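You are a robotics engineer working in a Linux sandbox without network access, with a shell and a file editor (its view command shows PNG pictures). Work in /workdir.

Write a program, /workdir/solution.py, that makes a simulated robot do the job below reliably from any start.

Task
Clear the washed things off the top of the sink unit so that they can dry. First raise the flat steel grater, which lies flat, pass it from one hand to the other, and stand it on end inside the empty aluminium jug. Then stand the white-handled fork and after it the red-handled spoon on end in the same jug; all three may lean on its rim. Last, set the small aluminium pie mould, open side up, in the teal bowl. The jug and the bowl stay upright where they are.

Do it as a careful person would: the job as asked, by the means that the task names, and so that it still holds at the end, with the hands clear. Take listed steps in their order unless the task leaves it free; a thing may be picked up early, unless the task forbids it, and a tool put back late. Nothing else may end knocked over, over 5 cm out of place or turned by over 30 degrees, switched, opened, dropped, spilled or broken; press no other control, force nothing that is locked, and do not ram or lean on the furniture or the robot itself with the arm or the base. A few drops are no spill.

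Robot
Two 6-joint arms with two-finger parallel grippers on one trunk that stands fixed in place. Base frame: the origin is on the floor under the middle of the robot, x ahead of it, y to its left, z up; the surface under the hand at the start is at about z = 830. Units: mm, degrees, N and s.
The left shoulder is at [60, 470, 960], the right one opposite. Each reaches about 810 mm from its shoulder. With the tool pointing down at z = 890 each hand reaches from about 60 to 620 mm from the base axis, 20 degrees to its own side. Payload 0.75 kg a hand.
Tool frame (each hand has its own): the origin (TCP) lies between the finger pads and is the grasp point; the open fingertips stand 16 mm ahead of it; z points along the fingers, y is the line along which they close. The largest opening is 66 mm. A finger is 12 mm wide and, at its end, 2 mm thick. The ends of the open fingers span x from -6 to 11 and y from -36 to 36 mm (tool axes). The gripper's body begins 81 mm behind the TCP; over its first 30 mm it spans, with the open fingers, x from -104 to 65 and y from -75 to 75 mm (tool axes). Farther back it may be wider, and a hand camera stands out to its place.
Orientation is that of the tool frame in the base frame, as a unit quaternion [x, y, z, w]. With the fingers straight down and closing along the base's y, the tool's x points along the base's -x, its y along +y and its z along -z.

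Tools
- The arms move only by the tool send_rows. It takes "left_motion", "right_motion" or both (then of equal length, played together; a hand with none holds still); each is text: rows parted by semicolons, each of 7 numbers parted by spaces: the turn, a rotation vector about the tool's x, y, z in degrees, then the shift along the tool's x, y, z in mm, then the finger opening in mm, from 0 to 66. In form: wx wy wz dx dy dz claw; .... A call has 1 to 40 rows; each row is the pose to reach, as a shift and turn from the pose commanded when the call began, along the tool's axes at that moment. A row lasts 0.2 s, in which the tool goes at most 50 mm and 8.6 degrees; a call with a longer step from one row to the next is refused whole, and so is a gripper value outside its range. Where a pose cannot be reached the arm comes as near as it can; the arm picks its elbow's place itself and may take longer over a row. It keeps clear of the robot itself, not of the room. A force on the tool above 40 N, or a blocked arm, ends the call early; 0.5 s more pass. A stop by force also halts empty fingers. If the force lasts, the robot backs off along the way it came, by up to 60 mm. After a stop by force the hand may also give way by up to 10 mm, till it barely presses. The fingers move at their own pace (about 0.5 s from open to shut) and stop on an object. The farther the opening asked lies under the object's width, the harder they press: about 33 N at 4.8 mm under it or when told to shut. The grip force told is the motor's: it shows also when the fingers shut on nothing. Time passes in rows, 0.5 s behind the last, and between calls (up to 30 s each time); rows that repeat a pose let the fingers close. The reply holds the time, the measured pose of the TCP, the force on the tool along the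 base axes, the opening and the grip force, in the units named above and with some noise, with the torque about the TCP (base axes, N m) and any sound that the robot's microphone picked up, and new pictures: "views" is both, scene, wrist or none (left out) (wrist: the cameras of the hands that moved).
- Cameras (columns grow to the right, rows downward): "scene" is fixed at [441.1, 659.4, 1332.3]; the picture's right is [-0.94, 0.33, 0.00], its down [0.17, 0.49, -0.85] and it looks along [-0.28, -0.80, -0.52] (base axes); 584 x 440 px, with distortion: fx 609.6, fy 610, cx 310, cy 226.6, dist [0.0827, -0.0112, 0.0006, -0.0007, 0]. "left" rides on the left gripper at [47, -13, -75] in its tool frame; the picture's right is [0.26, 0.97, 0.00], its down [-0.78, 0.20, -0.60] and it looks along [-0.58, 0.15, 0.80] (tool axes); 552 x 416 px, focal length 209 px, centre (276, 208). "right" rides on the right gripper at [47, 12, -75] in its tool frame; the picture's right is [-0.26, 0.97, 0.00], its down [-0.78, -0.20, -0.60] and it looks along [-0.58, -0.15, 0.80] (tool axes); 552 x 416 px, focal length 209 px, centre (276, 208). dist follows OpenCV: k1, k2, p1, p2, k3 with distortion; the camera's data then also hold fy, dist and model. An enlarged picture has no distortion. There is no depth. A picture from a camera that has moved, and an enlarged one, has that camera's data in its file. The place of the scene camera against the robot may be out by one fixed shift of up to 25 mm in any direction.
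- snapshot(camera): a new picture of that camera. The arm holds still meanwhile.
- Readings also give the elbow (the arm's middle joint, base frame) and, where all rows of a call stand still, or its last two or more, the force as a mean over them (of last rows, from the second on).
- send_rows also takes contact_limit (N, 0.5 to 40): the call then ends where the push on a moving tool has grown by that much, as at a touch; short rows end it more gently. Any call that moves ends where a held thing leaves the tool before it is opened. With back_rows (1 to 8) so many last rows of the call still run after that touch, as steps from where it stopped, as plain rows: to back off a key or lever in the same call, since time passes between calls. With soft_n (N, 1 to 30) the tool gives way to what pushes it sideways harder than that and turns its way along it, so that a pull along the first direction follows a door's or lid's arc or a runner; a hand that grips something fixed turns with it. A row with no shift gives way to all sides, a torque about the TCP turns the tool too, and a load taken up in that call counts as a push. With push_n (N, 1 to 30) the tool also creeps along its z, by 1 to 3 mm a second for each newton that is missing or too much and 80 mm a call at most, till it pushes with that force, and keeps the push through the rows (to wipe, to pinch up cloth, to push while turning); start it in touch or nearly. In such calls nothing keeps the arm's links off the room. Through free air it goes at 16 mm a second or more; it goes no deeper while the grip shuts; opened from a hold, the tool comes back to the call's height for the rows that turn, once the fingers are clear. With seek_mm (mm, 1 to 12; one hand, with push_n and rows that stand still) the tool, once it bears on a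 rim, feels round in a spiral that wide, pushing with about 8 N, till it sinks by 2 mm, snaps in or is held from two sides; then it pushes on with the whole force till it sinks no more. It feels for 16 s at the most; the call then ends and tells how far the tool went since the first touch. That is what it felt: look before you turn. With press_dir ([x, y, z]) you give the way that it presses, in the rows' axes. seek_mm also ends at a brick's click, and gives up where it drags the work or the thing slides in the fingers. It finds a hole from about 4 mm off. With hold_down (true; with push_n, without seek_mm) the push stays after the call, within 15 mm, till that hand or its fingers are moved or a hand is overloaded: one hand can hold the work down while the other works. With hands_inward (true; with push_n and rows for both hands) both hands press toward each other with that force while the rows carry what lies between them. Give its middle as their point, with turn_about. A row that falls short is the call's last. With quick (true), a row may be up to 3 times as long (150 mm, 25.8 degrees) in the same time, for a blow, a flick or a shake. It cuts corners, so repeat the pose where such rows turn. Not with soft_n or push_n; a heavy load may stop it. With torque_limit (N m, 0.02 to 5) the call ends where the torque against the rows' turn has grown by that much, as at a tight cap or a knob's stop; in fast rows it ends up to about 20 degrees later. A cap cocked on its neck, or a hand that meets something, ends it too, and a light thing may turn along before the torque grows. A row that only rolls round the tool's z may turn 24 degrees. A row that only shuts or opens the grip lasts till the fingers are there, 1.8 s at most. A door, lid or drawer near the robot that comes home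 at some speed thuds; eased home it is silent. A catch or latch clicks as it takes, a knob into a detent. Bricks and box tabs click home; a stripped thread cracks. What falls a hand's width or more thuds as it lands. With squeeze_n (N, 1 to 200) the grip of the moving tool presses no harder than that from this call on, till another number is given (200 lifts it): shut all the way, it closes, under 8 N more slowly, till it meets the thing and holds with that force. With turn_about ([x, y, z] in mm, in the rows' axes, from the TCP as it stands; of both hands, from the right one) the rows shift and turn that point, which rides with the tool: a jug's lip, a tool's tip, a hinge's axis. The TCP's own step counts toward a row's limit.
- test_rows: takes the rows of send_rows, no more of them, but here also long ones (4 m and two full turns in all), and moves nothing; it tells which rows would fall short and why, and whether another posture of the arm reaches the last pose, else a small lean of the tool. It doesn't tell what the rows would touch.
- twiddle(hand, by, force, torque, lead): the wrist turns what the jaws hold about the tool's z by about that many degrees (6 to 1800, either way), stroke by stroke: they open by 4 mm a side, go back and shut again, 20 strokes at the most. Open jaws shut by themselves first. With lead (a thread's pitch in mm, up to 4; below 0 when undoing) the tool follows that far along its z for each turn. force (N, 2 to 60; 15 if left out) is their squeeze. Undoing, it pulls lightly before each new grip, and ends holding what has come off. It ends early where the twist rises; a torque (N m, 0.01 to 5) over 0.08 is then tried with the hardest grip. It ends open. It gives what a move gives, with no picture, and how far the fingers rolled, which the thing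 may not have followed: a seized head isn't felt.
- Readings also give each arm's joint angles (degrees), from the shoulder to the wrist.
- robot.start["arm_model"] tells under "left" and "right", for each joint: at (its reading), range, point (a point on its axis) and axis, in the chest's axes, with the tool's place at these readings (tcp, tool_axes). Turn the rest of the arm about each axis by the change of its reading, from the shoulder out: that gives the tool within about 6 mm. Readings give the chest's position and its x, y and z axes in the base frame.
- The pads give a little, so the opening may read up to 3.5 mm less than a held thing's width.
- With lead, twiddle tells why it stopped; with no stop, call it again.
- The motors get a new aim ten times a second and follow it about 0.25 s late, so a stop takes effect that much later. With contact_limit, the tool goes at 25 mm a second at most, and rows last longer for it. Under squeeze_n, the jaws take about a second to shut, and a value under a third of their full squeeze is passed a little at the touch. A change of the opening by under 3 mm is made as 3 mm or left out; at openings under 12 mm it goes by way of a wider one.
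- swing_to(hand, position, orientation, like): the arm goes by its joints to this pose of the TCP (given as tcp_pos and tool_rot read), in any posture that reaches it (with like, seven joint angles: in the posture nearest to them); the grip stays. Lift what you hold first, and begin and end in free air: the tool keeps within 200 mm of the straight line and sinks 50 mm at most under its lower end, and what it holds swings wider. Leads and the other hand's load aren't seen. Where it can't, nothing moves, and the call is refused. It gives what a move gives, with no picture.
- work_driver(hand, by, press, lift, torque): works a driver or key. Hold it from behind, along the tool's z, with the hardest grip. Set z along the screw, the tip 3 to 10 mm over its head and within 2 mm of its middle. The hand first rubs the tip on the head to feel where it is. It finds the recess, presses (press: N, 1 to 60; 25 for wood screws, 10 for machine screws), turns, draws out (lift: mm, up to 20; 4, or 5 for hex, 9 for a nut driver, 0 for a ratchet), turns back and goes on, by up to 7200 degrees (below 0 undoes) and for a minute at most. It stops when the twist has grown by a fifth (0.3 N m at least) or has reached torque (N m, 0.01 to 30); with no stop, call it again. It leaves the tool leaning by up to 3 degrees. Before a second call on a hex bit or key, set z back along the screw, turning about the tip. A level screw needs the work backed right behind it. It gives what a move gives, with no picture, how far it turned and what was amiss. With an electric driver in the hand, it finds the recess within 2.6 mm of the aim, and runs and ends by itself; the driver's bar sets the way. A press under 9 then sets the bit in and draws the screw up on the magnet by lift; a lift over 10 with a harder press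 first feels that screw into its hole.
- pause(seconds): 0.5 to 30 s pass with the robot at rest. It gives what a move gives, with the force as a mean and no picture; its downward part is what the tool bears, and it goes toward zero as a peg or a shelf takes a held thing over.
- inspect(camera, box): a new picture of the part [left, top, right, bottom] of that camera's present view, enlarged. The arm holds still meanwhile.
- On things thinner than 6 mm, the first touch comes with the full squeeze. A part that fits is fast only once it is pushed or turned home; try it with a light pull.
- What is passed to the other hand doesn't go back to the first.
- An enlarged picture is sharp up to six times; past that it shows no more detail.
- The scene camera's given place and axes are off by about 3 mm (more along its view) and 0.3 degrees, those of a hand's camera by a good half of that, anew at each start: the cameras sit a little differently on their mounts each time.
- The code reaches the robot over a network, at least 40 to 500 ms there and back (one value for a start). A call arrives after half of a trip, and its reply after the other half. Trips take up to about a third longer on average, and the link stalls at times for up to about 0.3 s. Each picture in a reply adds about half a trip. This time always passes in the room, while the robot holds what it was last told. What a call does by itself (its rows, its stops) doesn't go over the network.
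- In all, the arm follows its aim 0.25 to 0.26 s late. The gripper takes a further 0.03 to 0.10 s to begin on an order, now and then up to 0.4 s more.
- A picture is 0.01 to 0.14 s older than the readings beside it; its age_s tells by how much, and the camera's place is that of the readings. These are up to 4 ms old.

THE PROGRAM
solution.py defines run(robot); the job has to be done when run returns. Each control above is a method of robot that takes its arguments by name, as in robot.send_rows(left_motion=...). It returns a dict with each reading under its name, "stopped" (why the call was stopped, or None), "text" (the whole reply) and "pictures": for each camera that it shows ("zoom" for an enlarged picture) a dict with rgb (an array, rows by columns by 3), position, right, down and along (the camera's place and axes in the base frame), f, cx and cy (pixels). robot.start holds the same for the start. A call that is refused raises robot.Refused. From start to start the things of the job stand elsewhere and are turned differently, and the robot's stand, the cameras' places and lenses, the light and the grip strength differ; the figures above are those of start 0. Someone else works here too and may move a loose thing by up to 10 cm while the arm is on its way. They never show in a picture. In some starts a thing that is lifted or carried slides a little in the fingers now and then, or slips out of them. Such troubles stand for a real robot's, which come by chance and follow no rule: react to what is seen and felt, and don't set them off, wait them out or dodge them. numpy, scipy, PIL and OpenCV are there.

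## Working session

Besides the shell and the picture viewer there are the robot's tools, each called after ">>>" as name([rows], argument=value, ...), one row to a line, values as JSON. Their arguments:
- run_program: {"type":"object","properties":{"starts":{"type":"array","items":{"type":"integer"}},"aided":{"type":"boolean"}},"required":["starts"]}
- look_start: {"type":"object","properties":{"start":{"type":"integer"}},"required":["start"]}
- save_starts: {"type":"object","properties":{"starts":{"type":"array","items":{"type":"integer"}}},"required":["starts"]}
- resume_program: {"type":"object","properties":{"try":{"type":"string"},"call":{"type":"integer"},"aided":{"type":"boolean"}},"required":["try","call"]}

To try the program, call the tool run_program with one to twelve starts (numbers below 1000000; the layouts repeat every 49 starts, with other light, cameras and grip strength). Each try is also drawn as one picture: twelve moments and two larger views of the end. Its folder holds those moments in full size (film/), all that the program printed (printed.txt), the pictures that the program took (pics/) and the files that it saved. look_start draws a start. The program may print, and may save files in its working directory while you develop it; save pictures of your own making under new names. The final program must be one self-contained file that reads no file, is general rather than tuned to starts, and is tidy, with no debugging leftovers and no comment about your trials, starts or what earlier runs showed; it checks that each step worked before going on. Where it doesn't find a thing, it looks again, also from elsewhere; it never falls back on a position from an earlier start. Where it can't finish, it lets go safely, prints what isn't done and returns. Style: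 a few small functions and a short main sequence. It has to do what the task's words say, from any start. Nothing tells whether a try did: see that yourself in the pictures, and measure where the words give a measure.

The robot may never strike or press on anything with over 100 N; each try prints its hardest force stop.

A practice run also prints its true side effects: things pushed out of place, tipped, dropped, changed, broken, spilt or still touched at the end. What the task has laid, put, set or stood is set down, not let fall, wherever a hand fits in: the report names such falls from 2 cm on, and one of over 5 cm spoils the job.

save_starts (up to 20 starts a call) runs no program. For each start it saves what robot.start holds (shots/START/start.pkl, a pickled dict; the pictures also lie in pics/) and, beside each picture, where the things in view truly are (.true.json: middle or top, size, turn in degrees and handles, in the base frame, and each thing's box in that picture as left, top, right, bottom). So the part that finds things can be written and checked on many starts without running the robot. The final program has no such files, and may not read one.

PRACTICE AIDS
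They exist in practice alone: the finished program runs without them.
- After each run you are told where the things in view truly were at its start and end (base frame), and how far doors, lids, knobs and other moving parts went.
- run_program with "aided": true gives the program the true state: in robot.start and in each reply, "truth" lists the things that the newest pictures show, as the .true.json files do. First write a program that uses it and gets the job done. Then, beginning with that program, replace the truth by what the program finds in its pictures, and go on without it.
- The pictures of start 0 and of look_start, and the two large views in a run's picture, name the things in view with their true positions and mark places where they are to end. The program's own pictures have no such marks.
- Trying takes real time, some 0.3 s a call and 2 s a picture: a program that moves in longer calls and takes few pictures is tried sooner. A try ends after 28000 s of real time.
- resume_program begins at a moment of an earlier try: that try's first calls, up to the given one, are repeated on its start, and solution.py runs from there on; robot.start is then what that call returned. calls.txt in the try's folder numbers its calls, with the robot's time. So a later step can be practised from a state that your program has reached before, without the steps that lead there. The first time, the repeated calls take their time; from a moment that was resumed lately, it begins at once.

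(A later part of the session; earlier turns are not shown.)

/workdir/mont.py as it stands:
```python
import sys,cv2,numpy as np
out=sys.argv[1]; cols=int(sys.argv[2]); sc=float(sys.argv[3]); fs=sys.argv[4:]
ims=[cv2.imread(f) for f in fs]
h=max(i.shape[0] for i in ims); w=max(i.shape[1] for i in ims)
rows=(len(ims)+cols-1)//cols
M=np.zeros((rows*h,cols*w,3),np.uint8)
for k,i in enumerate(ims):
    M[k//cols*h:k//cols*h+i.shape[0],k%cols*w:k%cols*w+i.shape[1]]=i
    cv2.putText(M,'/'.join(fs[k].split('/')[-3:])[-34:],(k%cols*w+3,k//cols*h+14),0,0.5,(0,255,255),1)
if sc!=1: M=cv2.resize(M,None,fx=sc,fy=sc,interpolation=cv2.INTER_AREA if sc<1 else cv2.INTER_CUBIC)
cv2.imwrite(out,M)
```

View /workdir/v/a.png

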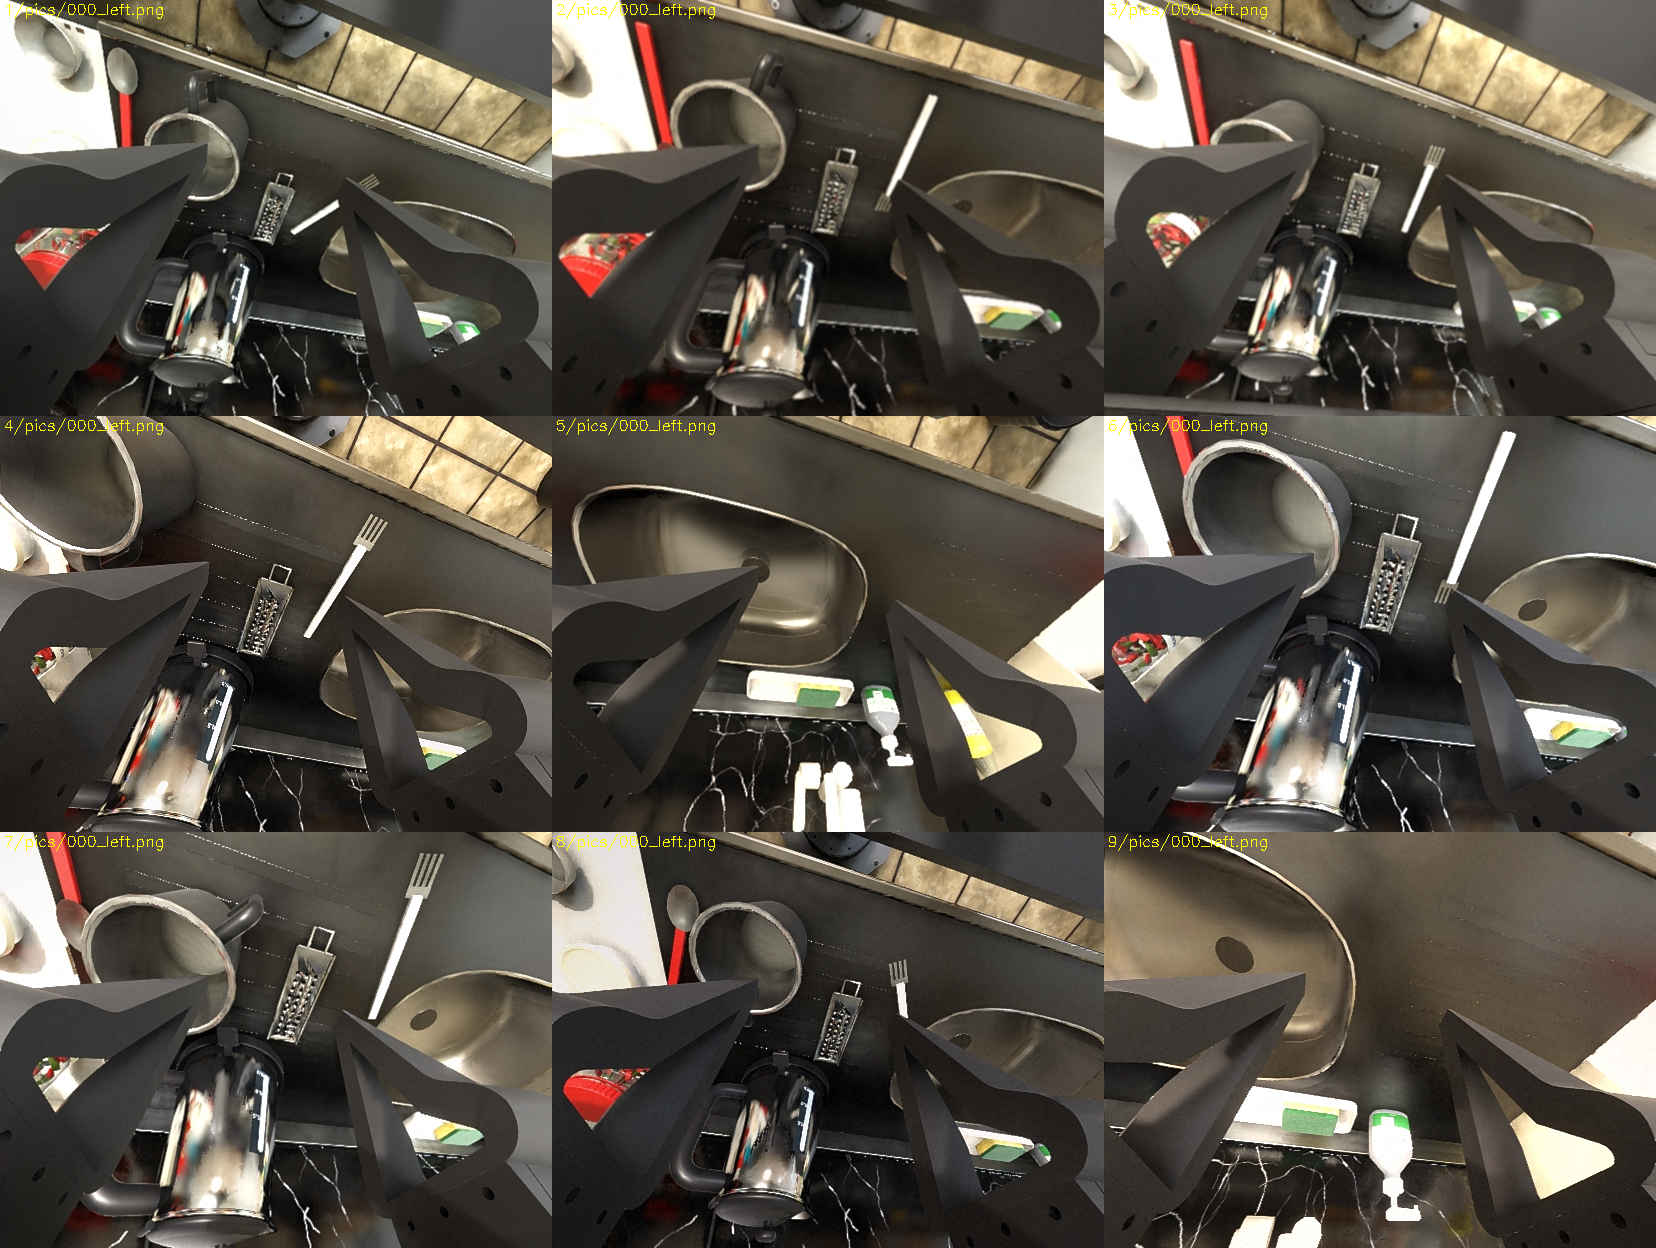

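View /workdir/v/b.png

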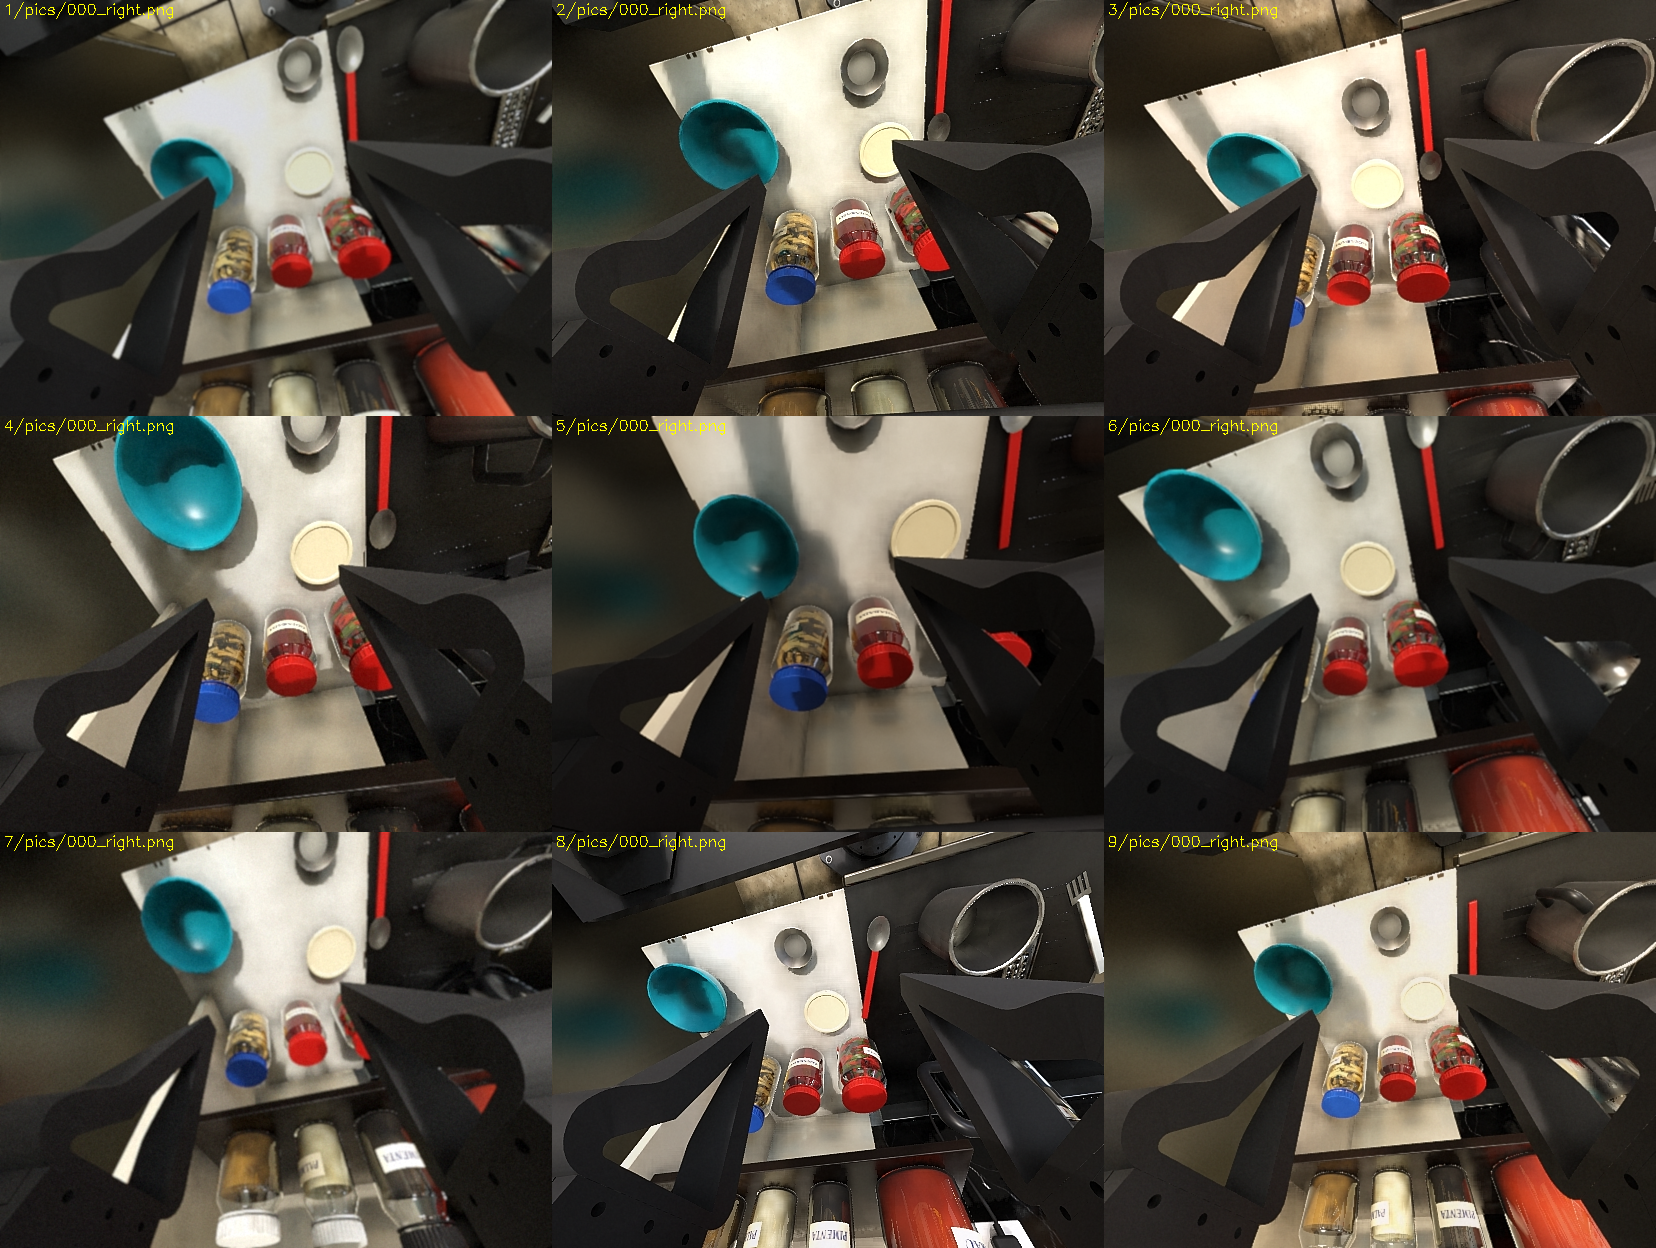

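```bash
mkdir -p /workdir/dev && cd /workdir && cat > dev/kin.py <<'E'
import numpy as np
from scipy.spatial.transform import Rotation as Rot
SIDE={'left':1,'right':-1}
UPPER,FORE,TOOL,KINK=305.94,300.0,199.8,11.31
def rot(axis,deg):
    a=np.asarray(axis,float); return Rot.from_rotvec(a/np.linalg.norm(a)*deg,degrees=True).as_matrix()
X,Y,Z=np.eye(3)
def pose(R,p):
    T=np.eye(4); T[:3,:3]=R; T[:3,3]=p; return T
def poe(model,q7):
    T=np.eye(4)
    for i in range(7):
        ax=np.array(model['axis'][i])
        if not ax.any(): continue
        R=rot(ax,q7[i]-model['at'][i]); p=np.array(model['point'][i])
        T=T@pose(R,p-R@p)
    return pose(np.eye(3),[0,0,960])@T@pose(np.array(model['tool_axes']).T,model['tcp'])
FL=np.array([[0,0,1],[0,1,0],[-1,0,0]],float)  # tool axes in link axes at zero
def fk(hand,q,frames=False):
    s=SIDE[hand]; sh=np.array([60,470*s,960.])
    R0=rot(Z,-s*q[0]); el=sh+R0@rot(Y,q[1]+KINK)@Z*UPPER
    R2=R0@rot(Y,q[1]+q[2]-90); w=el+R2@X*FORE
    R=R2@rot(X,-s*q[3])@rot(Y,q[4])@rot(X,-s*q[5])@FL
    T=pose(R,w+R[:,2]*TOOL)
    return (T,sh,el,w) if frames else T
if __name__=='__main__':
    import pickle
    for s in [0,5,9]:
        st=pickle.load(open(f'shots/{s}/start.pkl','rb'))
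        for h in SIDE:
            m=st['arm_model'][h]
            rng=np.random.default_rng(0)
            for k in range(3):
                q=np.array(m['at'])+rng.normal(0,30,7)*(k>0); q[2]=0
                A=poe(m,q); B=fk(h,q[[0,1,3,4,5,6]])
                print(h,np.round(A[:3,3]-B[:3,3],2),np.round(Rot.from_matrix(A[:3,:3].T@B[:3,:3]).as_rotvec(degrees=True),2))
E
python3 dev/kin.py
```

```text
left [-0.02  0.28  0.22] [-0.    0.04  0.05]
left [0.1  0.45 0.22] [-0.    0.05  0.04]
left [-0.24  0.2   0.06] [-0.    0.05  0.05]
right [-0.3  -0.31  0.01] [ 0.    0.05 -0.05]
right [-0.13 -0.45 -0.11] [ 0.    0.05 -0.05]
right [-0.42 -0.06 -0.16] [ 0.    0.05 -0.05]
left [-0.37  0.02 -0.07] [0.   0.05 0.06]
left [-0.44  0.23 -0.29] [0.   0.05 0.05]
left [-0.22 -0.15 -0.25] [0.01 0.05 0.06]
right [-0.35 -0.07  0.01] [ 0.    0.04 -0.05]
right [-0.39 -0.3  -0.17] [-0.    0.04 -0.05]
right [-0.26  0.13 -0.15] [ 0.    0.04 -0.05]
left [-0.3  -0.11  0.12] [-0.    0.05  0.05]
left [-0.55  0.08 -0.08] [0.   0.05 0.05]
left [-0.16 -0.26 -0.06] [0.   0.05 0.04]
right [-0.3  -0.25 -0.05] [-0.    0.04 -0.05]
right [-0.22 -0.45 -0.22] [-0.    0.04 -0.04]
right [-0.27 -0.01 -0.22] [-0.    0.04 -0.04]
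```

```bash
cd /workdir && cat >> dev/kin.py <<'E'
LOW=np.array([-175,-104,2,-175,-105,-175.]); HIGH=np.array([175,70,178,175,126,175.])
def ik(hand,T,near=None):
    s=SIDE[hand]; v=T[:3,3]-T[:3,2]*TOOL-np.array([60,470*s,960.])
    d=np.linalg.norm(v)
    if d>UPPER+FORE-0.5: return []
    head=np.degrees(np.arctan2(v[1],v[0])); up=np.degrees(np.arcsin(v[2]/d))
    a=np.degrees(np.arccos((UPPER**2+d*d-FORE**2)/(2*UPPER*d))); b=np.degrees(np.arccos((FORE**2+d*d-UPPER**2)/(2*FORE*d)))
    q1=90-up-a-KINK; pitch=b-up; q2=pitch+90-q1
    M=(rot(Z,head)@rot(Y,pitch)).T@T[:3,:3]@FL.T
    out=[]
    for k in (1,-1):
        q4=k*np.degrees(np.arccos(np.clip(M[0,0],-1,1)))
        q3=np.degrees(np.arctan2(k*M[1,0],-k*M[2,0])); q5=np.degrees(np.arctan2(k*M[0,1],k*M[0,2]))
        q=np.array([-s*head,q1,q2,-s*q3,q4,-s*q5])
        if (q>=LOW).all() and (q<=HIGH).all(): out.append(q)
    if near is not None: out.sort(key=lambda q:np.abs(q-near).max())
    return out
E
cat > dev/base.py <<'E'
import pickle
class Rig:
    def __init__(s,robot):
        s.robot=robot; s.last=robot.start; s.log=[]; s.gap={'left':66,'right':66}; s.keep(robot.start,'start')
    def keep(s,r,tag):
        s.last=r; s.log.append((tag,dict(r))); return r
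    def T(s,h): return pose(Rot.from_quat(s.last[h+'_tool_rot']).as_matrix(),s.last[h+'_tcp_pos'])
    def q(s,h): return np.array(s.last[h+'_joint angles'])[[0,1,3,4,5,6]]
    def rows(s,h,path,gap):
        inv=np.linalg.inv(s.T(h)); out=[]
        for P in path:
            D=inv@P; out.append(' '.join('%.2f'%v for v in [*Rot.from_matrix(D[:3,:3]).as_rotvec(degrees=True),*D[:3,3],gap]))
        return ';'.join(out)
    def go(s,h,T,gap=None,mm=30,deg=6,joint=False,hold=0,**kw):
        if gap is not None: s.gap[h]=gap
        A=s.T(h); rv=Rot.from_matrix(A[:3,:3].T@T[:3,:3]).as_rotvec(degrees=True)
        n=int(max(1,np.ceil(np.linalg.norm(T[:3,3]-A[:3,3])/mm),np.ceil(np.linalg.norm(rv)/deg)))
        path=[pose(A[:3,:3]@Rot.from_rotvec(rv*k/n,degrees=True).as_matrix(),A[:3,3]+(T[:3,3]-A[:3,3])*k/n) for k in range(1,n+1)]
        path+=[T]*hold
        r=s.keep(s.robot.send_rows(**{h+'_motion':s.rows(h,path,s.gap[h])},**kw),'go '+h)
        E=np.linalg.inv(T)@s.T(h)
        print(h,'go',np.round(T[:3,3]),'err',np.round(s.T(h)[:3,3]-T[:3,3],1),np.round(Rot.from_matrix(E[:3,:3]).as_rotvec(degrees=True),1),'F',r[h+'_ft_force'],'q',s.q(h),'gap',r[h+'_finger_gap'],r['stopped'],'t',r['t'])
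        return r
    def save(s): pickle.dump(s.log,open('log.pkl','wb'))
DOWN=np.diag([-1.,1,-1])
def tool(p,yaw=0,pitch=0,roll=0): return pose(rot(Z,yaw)@DOWN@rot(Y,pitch)@rot(X,roll),p)
E
cat > dev/mk.sh <<'E'
#!/bin/bash
cd /workdir; (sed '/^if __name__/,/^LOW=/{/^LOW=/!d}' dev/kin.py; cat dev/base.py; cat $1) > solution.py
E
chmod +x dev/mk.sh
cat > dev/e1.py <<'E'
import os,time
def run(robot):
    print(os.getcwd(), os.listdir('.'))
    g=Rig(robot)
    r=g.go('left',tool([330,80,1000]),views='wrist'); print(r['text']); print(r.keys())
    r=g.go('left',tool([330,80,1000]))
    r=g.go('left',tool([400,90,950]),views='wrist')
    r=g.keep(robot.inspect(camera='left',box=[200,60,400,260]),'zoom'); print(r['text']); print({k:{a:(b if a!='rgb' else b.shape) for a,b in v.items()} for k,v in r['pictures'].items()})
    r=g.go('left',tool([400,100,900],pitch=-10),views='both')
    r=g.keep(robot.inspect(camera='left',box=[180,40,400,300]),'zoom')
    r=g.go('left',tool([350,100,1020]),views='wrist')
    r=g.go('left',tool([350,200,950]),views='wrist')
    r=g.go('right',tool([300,-280,950]),views='wrist')
    r=g.keep(robot.inspect(camera='right',box=[180,40,400,200]),'zoom')
    r=g.go('right',tool([350,-170,1020]),views='wrist')
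    r=g.go('right',tool([380,-60,1040]),views='wrist')
    r=g.keep(robot.inspect(camera='right',box=[150,0,400,200]),'zoom')
    g.save()
E
dev/mk.sh dev/e1.py; python3 -c "
import solution as S, numpy as np
rng=np.random.default_rng(0)
for h in ['left','right']:
  for k in range(3):
    q=np.array([40,10,60,0,60,0])+rng.normal(0,25,6); print(np.round(S.ik(h,S.fk(h,q),q)[0]-q,3))
print(S.tool([0,0,0],pitch=10))
"
```

```text
[ 0. -0.  0. -0. -0. -0.]
[ 0. -0.  0. -0. -0.  0.]
[ 0.  0. -0.  0.  0. -0.]
[ 0.  0. -0. -0.  0.  0.]
[ 0. -0.  0.  0.  0.  0.]
[-0.  0. -0.  0.  0. -0.]
[[-0.98480775  0.         -0.17364818  0.        ]
 [ 0.          1.          0.          0.        ]
 [ 0.17364818  0.         -0.98480775  0.        ]
 [ 0.          0.          0.          1.        ]]
```

>>> run_program(starts=[0], aided=true)

```text
start 0: the program crashed; ended at 4 s after 4 calls; force stops 0; side effects: none; picture: runs/004_start0/film.png
truly, at the start (base frame, mm): flat grater middle [418.0, 80.0, 835.0], turned -90.0 degrees; fork middle [331.0, 183.0, 833.0], turned 177.0 degrees; spoon middle [336.0, -170.0, 834.0], turned 0.0 degrees; pie mould middle [272.0, -284.0, 842.0], turned 31.0 degrees; bowl middle [313.0, -468.0, 855.0], turned 165.0 degrees; aluminium jug middle [365.0, -39.0, 888.0], turned -151.0 degrees; pepper jar middle [530.0, -280.0, 1155.0], turned -100.0 degrees; palm jar middle [530.0, -350.0, 1150.0], turned -40.0 degrees; paprika jar middle [530.0, -180.0, 1175.0], turned -160.0 degrees; lid middle [530.0, -220.0, 965.0], turned -160.0 degrees; lid middle [410.0, -260.0, 856.0], turned -90.0 degrees; lid middle [530.0, -335.0, 955.0], turned -100.0 degrees; cumin jar middle [530.0, -430.0, 1145.0], turned 20.0 degrees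; kettle switch middle [486.0, -2.0, 868.0], turned to 0.0 degrees (shut 0.0, open 14.0); food tub middle [410.0, -260.0, 844.0], turned -90.0 degrees; lid middle [530.0, -445.0, 975.0], turned -40.0 degrees
truly, at the end (base frame, mm): flat grater middle [418.0, 80.0, 835.0], turned -90.0 degrees; fork middle [331.0, 183.0, 833.0], turned 177.0 degrees; spoon middle [336.0, -170.0, 834.0], turned 0.0 degrees; pie mould middle [272.0, -284.0, 842.0], turned 31.0 degrees; bowl middle [313.0, -468.0, 855.0], turned 165.0 degrees; aluminium jug middle [365.0, -39.0, 888.0], turned -151.0 degrees; kettle switch middle [486.0, -2.0, 868.0], turned to 0.0 degrees (shut 0.0, open 14.0); pepper jar middle [530.0, -280.0, 1155.0], turned -100.0 degrees; kettle middle [585.0, -13.0, 944.0], turned -110.0 degrees; kettle lid middle [595.0, 13.0, 1045.0], turned to -0.0 degrees (shut 0.0, open 82.0); palm jar middle [530.0, -350.0, 1150.0], turned -40.0 degrees; paprika jar middle [530.0, -180.0, 1175.0], turned -160.0 degrees; kettle base middle [596.0, 17.0, 841.0], turned -110.0 degrees; lid middle [530.0, -220.0, 965.0], turned -160.0 degrees; lid middle [410.0, -260.0, 856.0], turned -90.0 degrees; lid middle [530.0, -335.0, 955.0], turned -100.0 degrees
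truly, parts that move: kettle switch turns from 0 (shut) to 14 (open) degrees: 0 at the start, 0 to 0 on the way, 0 at the end; kettle lid turns from 0 (shut) to 82 (open) degrees: -0 at the start, -0 to -0 on the way, -0 at the end
67.9  0.1 88.4 55.7] gap 65.9 None t 1.3
t: 1.3
left_tcp_pos: [329.2, 77.6, 990.8]
left_tool_rot: [-0.002, 1.0, 0.01, -0.007]
left_ft_force: [13.6, -19.7, 4.0]
left_moment: [0.18, 0.14, 0.02]
left_finger_gap: 65.9
left_gripper_force: 0.1
left_joint angles: [55.5, 25.1, 0.0, 67.9, 0.1, 88.4, 55.7]
left_elbow: [161.9, 320.9, 1205.9]
right_tcp_pos: [323.1, -266.1, 1097.8]
right_tool_rot: [-0.001, 1.0, -0.004, -0.003]
right_ft_force: [1.3, 1.7, 2.8]
right_moment: [-0.28, 0.2, -0.01]
right_finger_gap: 65.9
right_gripper_force: 0.0
right_joint angles: [37.8, -4.3, 0.0, 87.8, -0.1, 97.1, 37.7]
right_elbow: [89.0, -447.0, 1264.0]
left joints allow a turn about the tool's z of: [230.0, -120.0]
chest position: [0.1, -0.0, 959.8]
chest axes: [[1.0, 0.0, 0.0], [0.0, 1.0, 0.0], [0.0, 0.0, 1.0]]
dict_keys(['stopped', 'text', 't', 'left_tcp_pos', 'left_tool_rot', 'left_ft_force', 'left_moment', 'left_finger_gap', 'left_gripper_force', 'left_joint angles', 'left_elbow', 'right_tcp_pos', 'right_tool_rot', 'right_ft_force', 'right_moment', 'right_finger_gap', 'right_gripper_force', 'right_joint angles', 'right_elbow', "left joints allow a turn about the tool's z of", 'chest position', 'chest axes', 'truth', 'pictures'])
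left go [ 330.   80. 1000.] err [ 0.4  1.  -1.1] [0.  0.2 0.3] F [10.7, -15.2, 1.8] q [55.1 23.5 68.9  0.2 87.7 54.8] gap 65.9 None t 2.4
left go [400.  90. 950.] err [-2.   2.7 15.3] [ 1.1 -0.7  0. ] F [-13.6, 15.4, -4.3] q [48.  30.3 64.3  0.3 84.2 48. ] gap 65.9 None t 3.7
2.08 times; it has an f, cx and cy of its own
{'zoom': {'position': array([ 350. ,   81.8, 1039.9]), 'right': array([-0.2569,  0.9662, -0.0238]), 'down': array([0.768 , 0.2191, 0.6019]), 'along': array([ 0.5868,  0.1363, -0.7982]), 'f': 434.5, 'cx': 226.1, 'cy': 307.8, 'age_s': 0.027, 'rgb': (416, 552, 3)}}
Traceback (most recent call last):
  File "solution.py", line 77, in run
    r=g.go('left',tool([400,100,900],pitch=-10),views='both')
  File "solution.py", line 58, in go
    A=s.T(h); rv=Rot.from_matrix(A[:3,:3].T@T[:3,:3]).as_rotvec(degrees=True)
  File "solution.py", line 49, in T
    def T(s,h): return pose(Rot.from_quat(s.last[h+'_tool_rot']).as_matrix(),s.last[h+'_tcp_pos'])
                                          ~~~~~~^^^^^^^^^^^^^^^
KeyError: 'left_tool_rot'
```

```bash
cd /workdir && sed -i 's/s.last=r; s.log.append((tag,dict(r))); return r/s.last={**s.last,**r}; s.log.append((tag,dict(r))); return r/' dev/base.py && dev/mk.sh dev/e1.py; ls -R runs/004_start0 | head -40; head -c 600 runs/004_start0/printed.txt; cat runs/004_start0/calls.txt
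```

```text
runs/004_start0:
calls.txt
film
film.png
pics
printed.txt
solution.py

runs/004_start0/film:
00_0s.png
01_0s.png
02_0s.png
03_0s.png
04_0s.png
05_0s.png
06_4s.png
07_4s.png
08_4s.png
09_4s.png
10_4s.png
11_4s.png

runs/004_start0/pics:
000_left.json
000_left.png
000_right.json
000_right.png
000_scene.json
000_scene.png
001_left.json
001_left.png
003_left.json
003_left.png
004_zoom.json
004_zoom.png
/workdir/runs/004_start0 ['.link', 'solution.py', 'printed.txt', 'pics']
left go [ 330.   80. 1000.] err [-0.8 -2.4 -9.2] [-1.1  0.8 -0.2] F [13.6, -19.7, 4.0] q [55.5 25.1 67.9  0.1 88.4 55.7] gap 65.9 None t 1.3
t: 1.3
left_tcp_pos: [329.2, 77.6, 990.8]
left_tool_rot: [-0.002, 1.0, 0.01, -0.007]
left_ft_force: [13.6, -19.7, 4.0]
left_moment: [0.18, 0.14, 0.02]
left_finger_gap: 65.9
left_gripper_force: 0.1
left_joint angles: [55.5, 25.1, 0.0, 67.9, 0.1, 88.4, 55.7]
left_elbow: [161.9, 320.9, 1205.9]
right_tcp_pos: [323.1, -266.1, 1097.8]
right_tool_rot: [-0.001, 1.0, -0.004, -0.003]
right_ft_1 1.3 s send_rows
2 2.4 s send_rows
3 3.7 s send_rows
4 4.0 s inspect
```

>>> run_program(starts=[0], aided=true)

```text
start 0: the program ran to its end; ended at 15 s after 13 calls; force stops 0; side effects: none; picture: runs/005_start0/film.png
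truly, at the start (base frame, mm): flat grater middle [418.0, 80.0, 835.0], turned -90.0 degrees; fork middle [331.0, 183.0, 833.0], turned 177.0 degrees; spoon middle [336.0, -170.0, 834.0], turned 0.0 degrees; pie mould middle [272.0, -284.0, 842.0], turned 31.0 degrees; bowl middle [313.0, -468.0, 855.0], turned 165.0 degrees; aluminium jug middle [365.0, -39.0, 888.0], turned -151.0 degrees; pepper jar middle [530.0, -280.0, 1155.0], turned -100.0 degrees; palm jar middle [530.0, -350.0, 1150.0], turned -40.0 degrees; paprika jar middle [530.0, -180.0, 1175.0], turned -160.0 degrees; lid middle [530.0, -220.0, 965.0], turned -160.0 degrees; lid middle [410.0, -260.0, 856.0], turned -90.0 degrees; lid middle [530.0, -335.0, 955.0], turned -100.0 degrees; cumin jar middle [530.0, -430.0, 1145.0], turned 20.0 degrees; kettle switch middle [486.0, -2.0, 868.0], turned to 0.0 degrees (shut 0.0, open 14.0); food tub middle [410.0, -260.0, 844.0], turned -90.0 degrees; lid middle [530.0, -445.0, 975.0], turned -40.0 degrees
truly, at the end (base frame, mm): flat grater middle [418.0, 80.0, 835.0], turned -90.0 degrees; caneco top [381.0, -30.0, 834.0], turned -151.0 degrees; fork middle [331.0, 183.0, 833.0], turned 177.0 degrees; spoon middle [336.0, -170.0, 834.0], turned 0.0 degrees; pie mould middle [272.0, -284.0, 842.0], turned 31.0 degrees; bowl middle [313.0, -468.0, 855.0], turned 165.0 degrees; aluminium jug middle [365.0, -39.0, 888.0], turned -151.0 degrees; kettle switch middle [486.0, -2.0, 868.0], turned to 0.0 degrees (shut 0.0, open 14.0); kettle lid middle [595.0, 13.0, 1045.0], turned to -0.0 degrees (shut 0.0, open 82.0); lid middle [530.0, -220.0, 965.0], turned -160.0 degrees; paprika jar middle [530.0, -180.0, 1175.0], turned -160.0 degrees; kettle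 middle [585.0, -13.0, 944.0], turned -110.0 degrees; chillies jar middle [530.0, -220.0, 899.0], turned -160.0 degrees; lid middle [410.0, -260.0, 856.0], turned -90.0 degrees; food tub middle [410.0, -260.0, 844.0], turned -90.0 degrees; kettle base middle [596.0, 17.0, 841.0], turned -110.0 degrees
truly, parts that move: kettle switch turns from 0 (shut) to 14 (open) degrees: 0 at the start, 0 to 0 on the way, 0 at the end; kettle lid turns from 0 (shut) to 82 (open) degrees: -0 at the start, -0 to -0 on the way, -0 at the end
_finger_gap: 65.9
left_gripper_force: 0.1
left_joint angles: [55.5, 25.1, 0.0, 68.0, 0.0, 88.4, 55.5]
left_elbow: [162.9, 320.9, 1205.9]
right_tcp_pos: [323.1, -266.1, 1097.8]
right_tool_rot: [-0.001, 1.0, -0.004, -0.003]
right_ft_force: [1.3, 1.7, 2.8]
right_moment: [-0.28, 0.2, -0.01]
right_finger_gap: 65.9
right_gripper_force: 0.0
right_joint angles: [37.8, -4.3, 0.0, 87.8, -0.1, 97.1, 37.7]
right_elbow: [89.0, -447.0, 1264.0]
left joints allow a turn about the tool's z of: [230.0, -120.0]
chest position: [0.1, -0.0, 959.8]
chest axes: [[1.0, 0.0, 0.0], [0.0, 1.0, 0.0], [0.0, 0.0, 1.0]]
dict_keys(['stopped', 'text', 't', 'left_tcp_pos', 'left_tool_rot', 'left_ft_force', 'left_moment', 'left_finger_gap', 'left_gripper_force', 'left_joint angles', 'left_elbow', 'right_tcp_pos', 'right_tool_rot', 'right_ft_force', 'right_moment', 'right_finger_gap', 'right_gripper_force', 'right_joint angles', 'right_elbow', "left joints allow a turn about the tool's z of", 'chest position', 'chest axes', 'truth', 'pictures'])
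left go [ 330.   80. 1000.] err [-0.1  0.1 -0.8] [0.  0.2 0.1] F [13.7, -19.7, 4.8] q [55.2 23.7 68.6  0.2 87.9 55.1] gap 65.9 None t 2.3
left go [400.  90. 950.] err [-1.6  3.7 14.6] [ 1.5 -0.8 -0.2] F [-13.6, 15.4, -4.3] q [47.9 30.  64.9  0.4 83.5 48. ] gap 65.9 None t 3.7
2.08 times; it has an f, cx and cy of its own
{'zoom': {'position': array([ 350.1,   83. , 1039. ]), 'right': array([-0.2604,  0.965 , -0.0292]), 'down': array([0.7668, 0.225 , 0.6011]), 'along': array([ 0.5867,  0.1342, -0.7986]), 'f': 434.5, 'cx': 226.1, 'cy': 307.8, 'age_s': 0.04, 'rgb': (416, 552, 3)}}
left go [400. 100. 900.] err [ 3.8 -1.4 -8.1] [-0.6  0.8  0.2] F [10.6, -11.4, 0.7] q [50.1 30.4 79.  -8.1 65.3 52.9] gap 65.9 None t 5.5
left go [ 350.  100. 1020.] err [ -2.    1.9 -10.4] [-1.   0.2 -0.1] F [0.2, 0.2, -7.8] q [52.1 22.7 68.1 -0.4 90.1 52.2] gap 65.9 None t 7.9
left go [350. 200. 950.] err [ 1.4 -5.5  5.9] [ 0.7 -0.2  0.3] F [12.8, -11.9, 1.4] q [43.2 10.3 96.9  0.4 72.2 42.7] gap 65.9 None t 9.5
right go [ 300. -280.  950.] err [ 2.3 -0.7  2.7] [ 0.1  0.1 -0.1] F [6.5, 4.3, 2.4] q [ 38.   -5.7 117.6   0.   68.2  37.8] gap 65.9 None t 11.3
right go [ 350. -170. 1020.] err [-2.7 -2.7 -1.6] [-0.2 -0.1  0. ] F [-9.7, -11.2, -4.9] q [45.9 10.7 84.2  0.1 84.9 45.9] gap 65.9 None t 13.4
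right go [ 380.  -60. 1040.] err [-0.5  1.7  1.3] [ 0.2  0.  -0.1] F [-14.5, -18.8, -9.4] q [ 5.220e+01  3.850e+01  3.540e+01 -1.000e-01  1.062e+02  5.210e+01] gap 65.9 None t 15.0
```

```bash
cd /workdir && ls runs/005_start0/pics/*.png; P=runs/005_start0/pics; python3 mont.py v/a.png 3 1 $P/004_zoom.png $P/005_left.png $P/006_zoom.png $P/005_scene.png $P/010_zoom.png $P/013_zoom.png $P/008_left.png $P/012_right.png $P/011_right.png
```

```text
runs/005_start0/pics/000_left.png
runs/005_start0/pics/000_right.png
runs/005_start0/pics/000_scene.png
runs/005_start0/pics/001_left.png
runs/005_start0/pics/003_left.png
runs/005_start0/pics/004_zoom.png
runs/005_start0/pics/005_left.png
runs/005_start0/pics/005_scene.png
runs/005_start0/pics/006_zoom.png
runs/005_start0/pics/007_left.png
runs/005_start0/pics/008_left.png
runs/005_start0/pics/009_right.png
runs/005_start0/pics/011_zoom.png
runs/005_start0/pics/012_right.png
runs/005_start0/pics/013_right.png
runs/005_start0/pics/014_zoom.png[ WARN:0@0.055] global loadsave.cpp:275 findDecoder imread_('runs/005_start0/pics/010_zoom.png'): can't open/read file: check file path/integrity
[ WARN:0@0.055] global loadsave.cpp:275 findDecoder imread_('runs/005_start0/pics/013_zoom.png'): can't open/read file: check file path/integrity
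[ WARN:0@0.072] global loadsave.cpp:275 findDecoder imread_('runs/005_start0/pics/011_right.png'): can't open/read file: check file path/integrity
Traceback (most recent call last):
  File "/workdir/mont.py", line 4, in <module>
    h=max(i.shape[0] for i in ims); w=max(i.shape[1] for i in ims)
  File "/workdir/mont.py", line 4, in <genexpr>
    h=max(i.shape[0] for i in ims); w=max(i.shape[1] for i in ims)
          ^^^^^^^
AttributeError: 'NoneType' object has no attribute 'shape'
```

View /workdir/v/a.png

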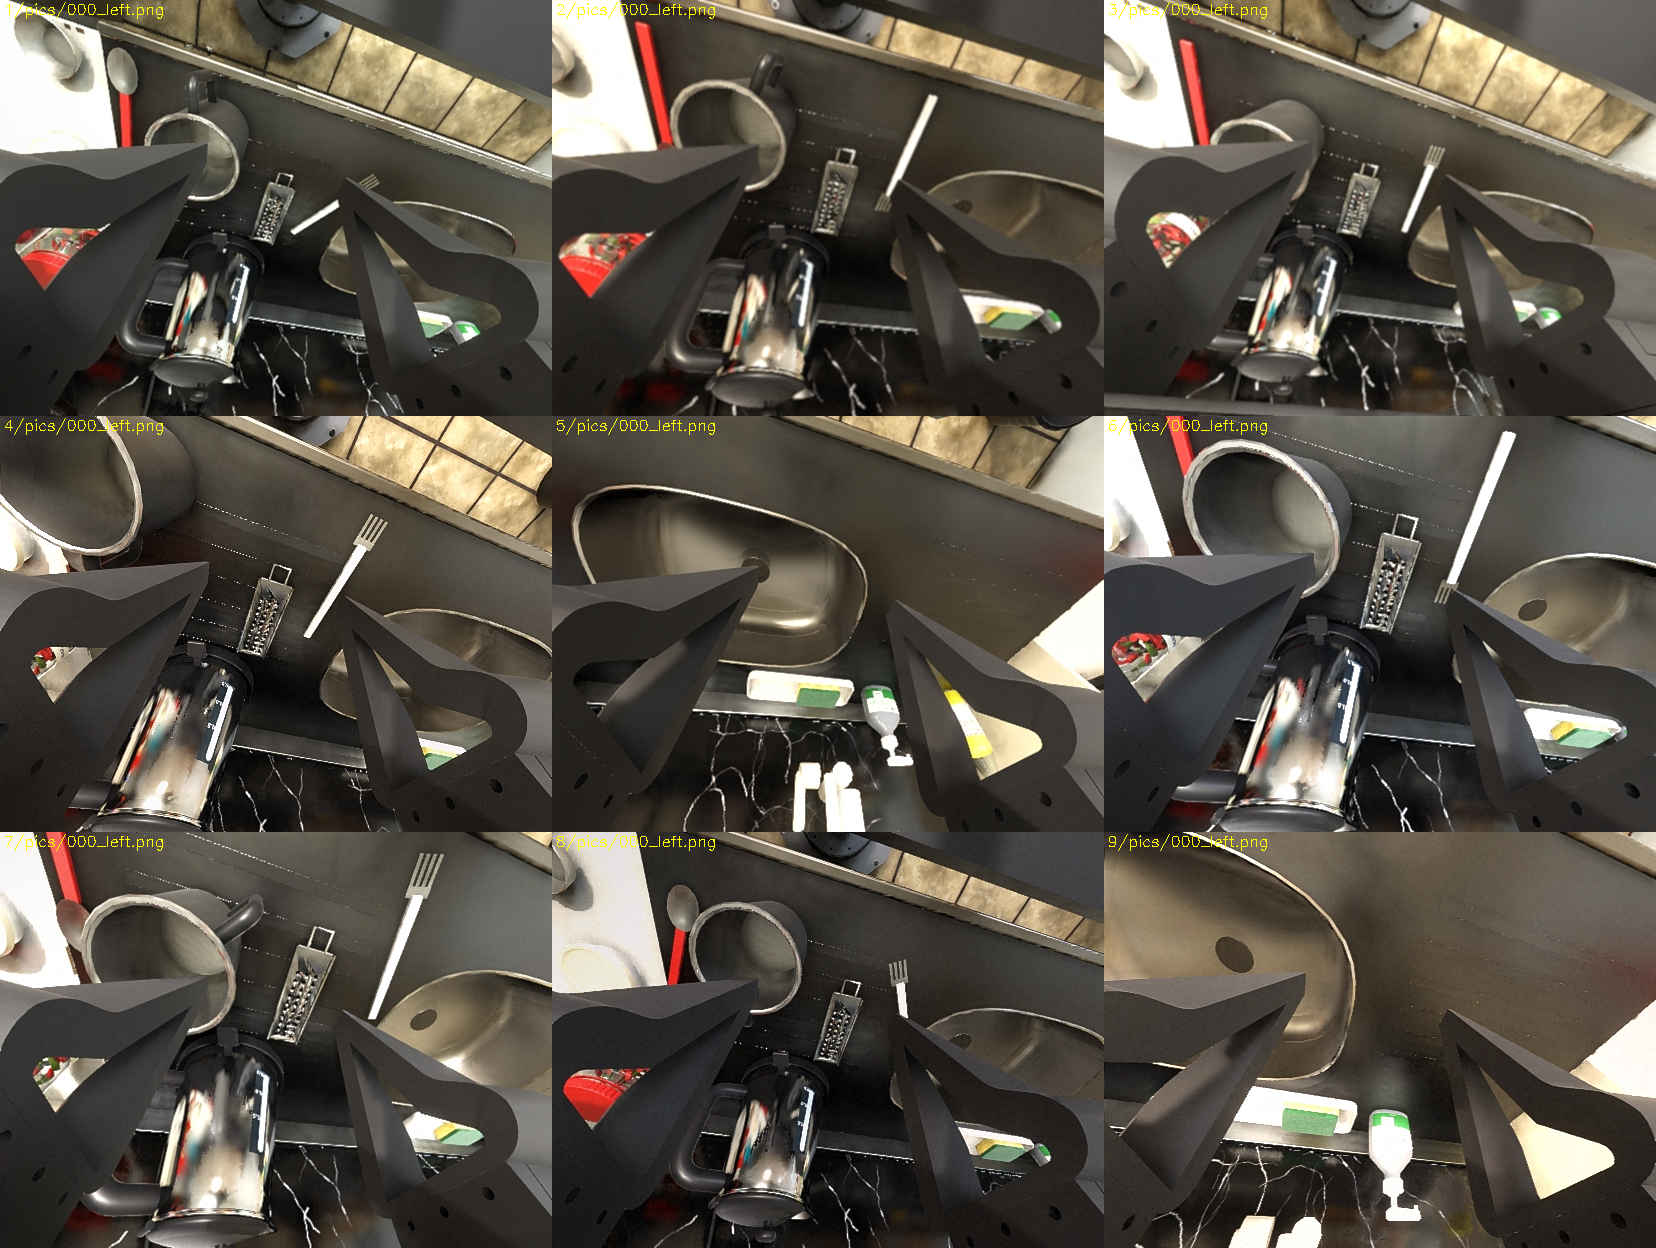

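```bash
cd /workdir && P=runs/005_start0/pics; python3 mont.py v/c.png 3 1 $P/004_zoom.png $P/005_left.png $P/006_zoom.png $P/005_scene.png $P/011_zoom.png $P/014_zoom.png $P/008_left.png $P/012_right.png $P/013_right.png
```

```text
(no output)
```

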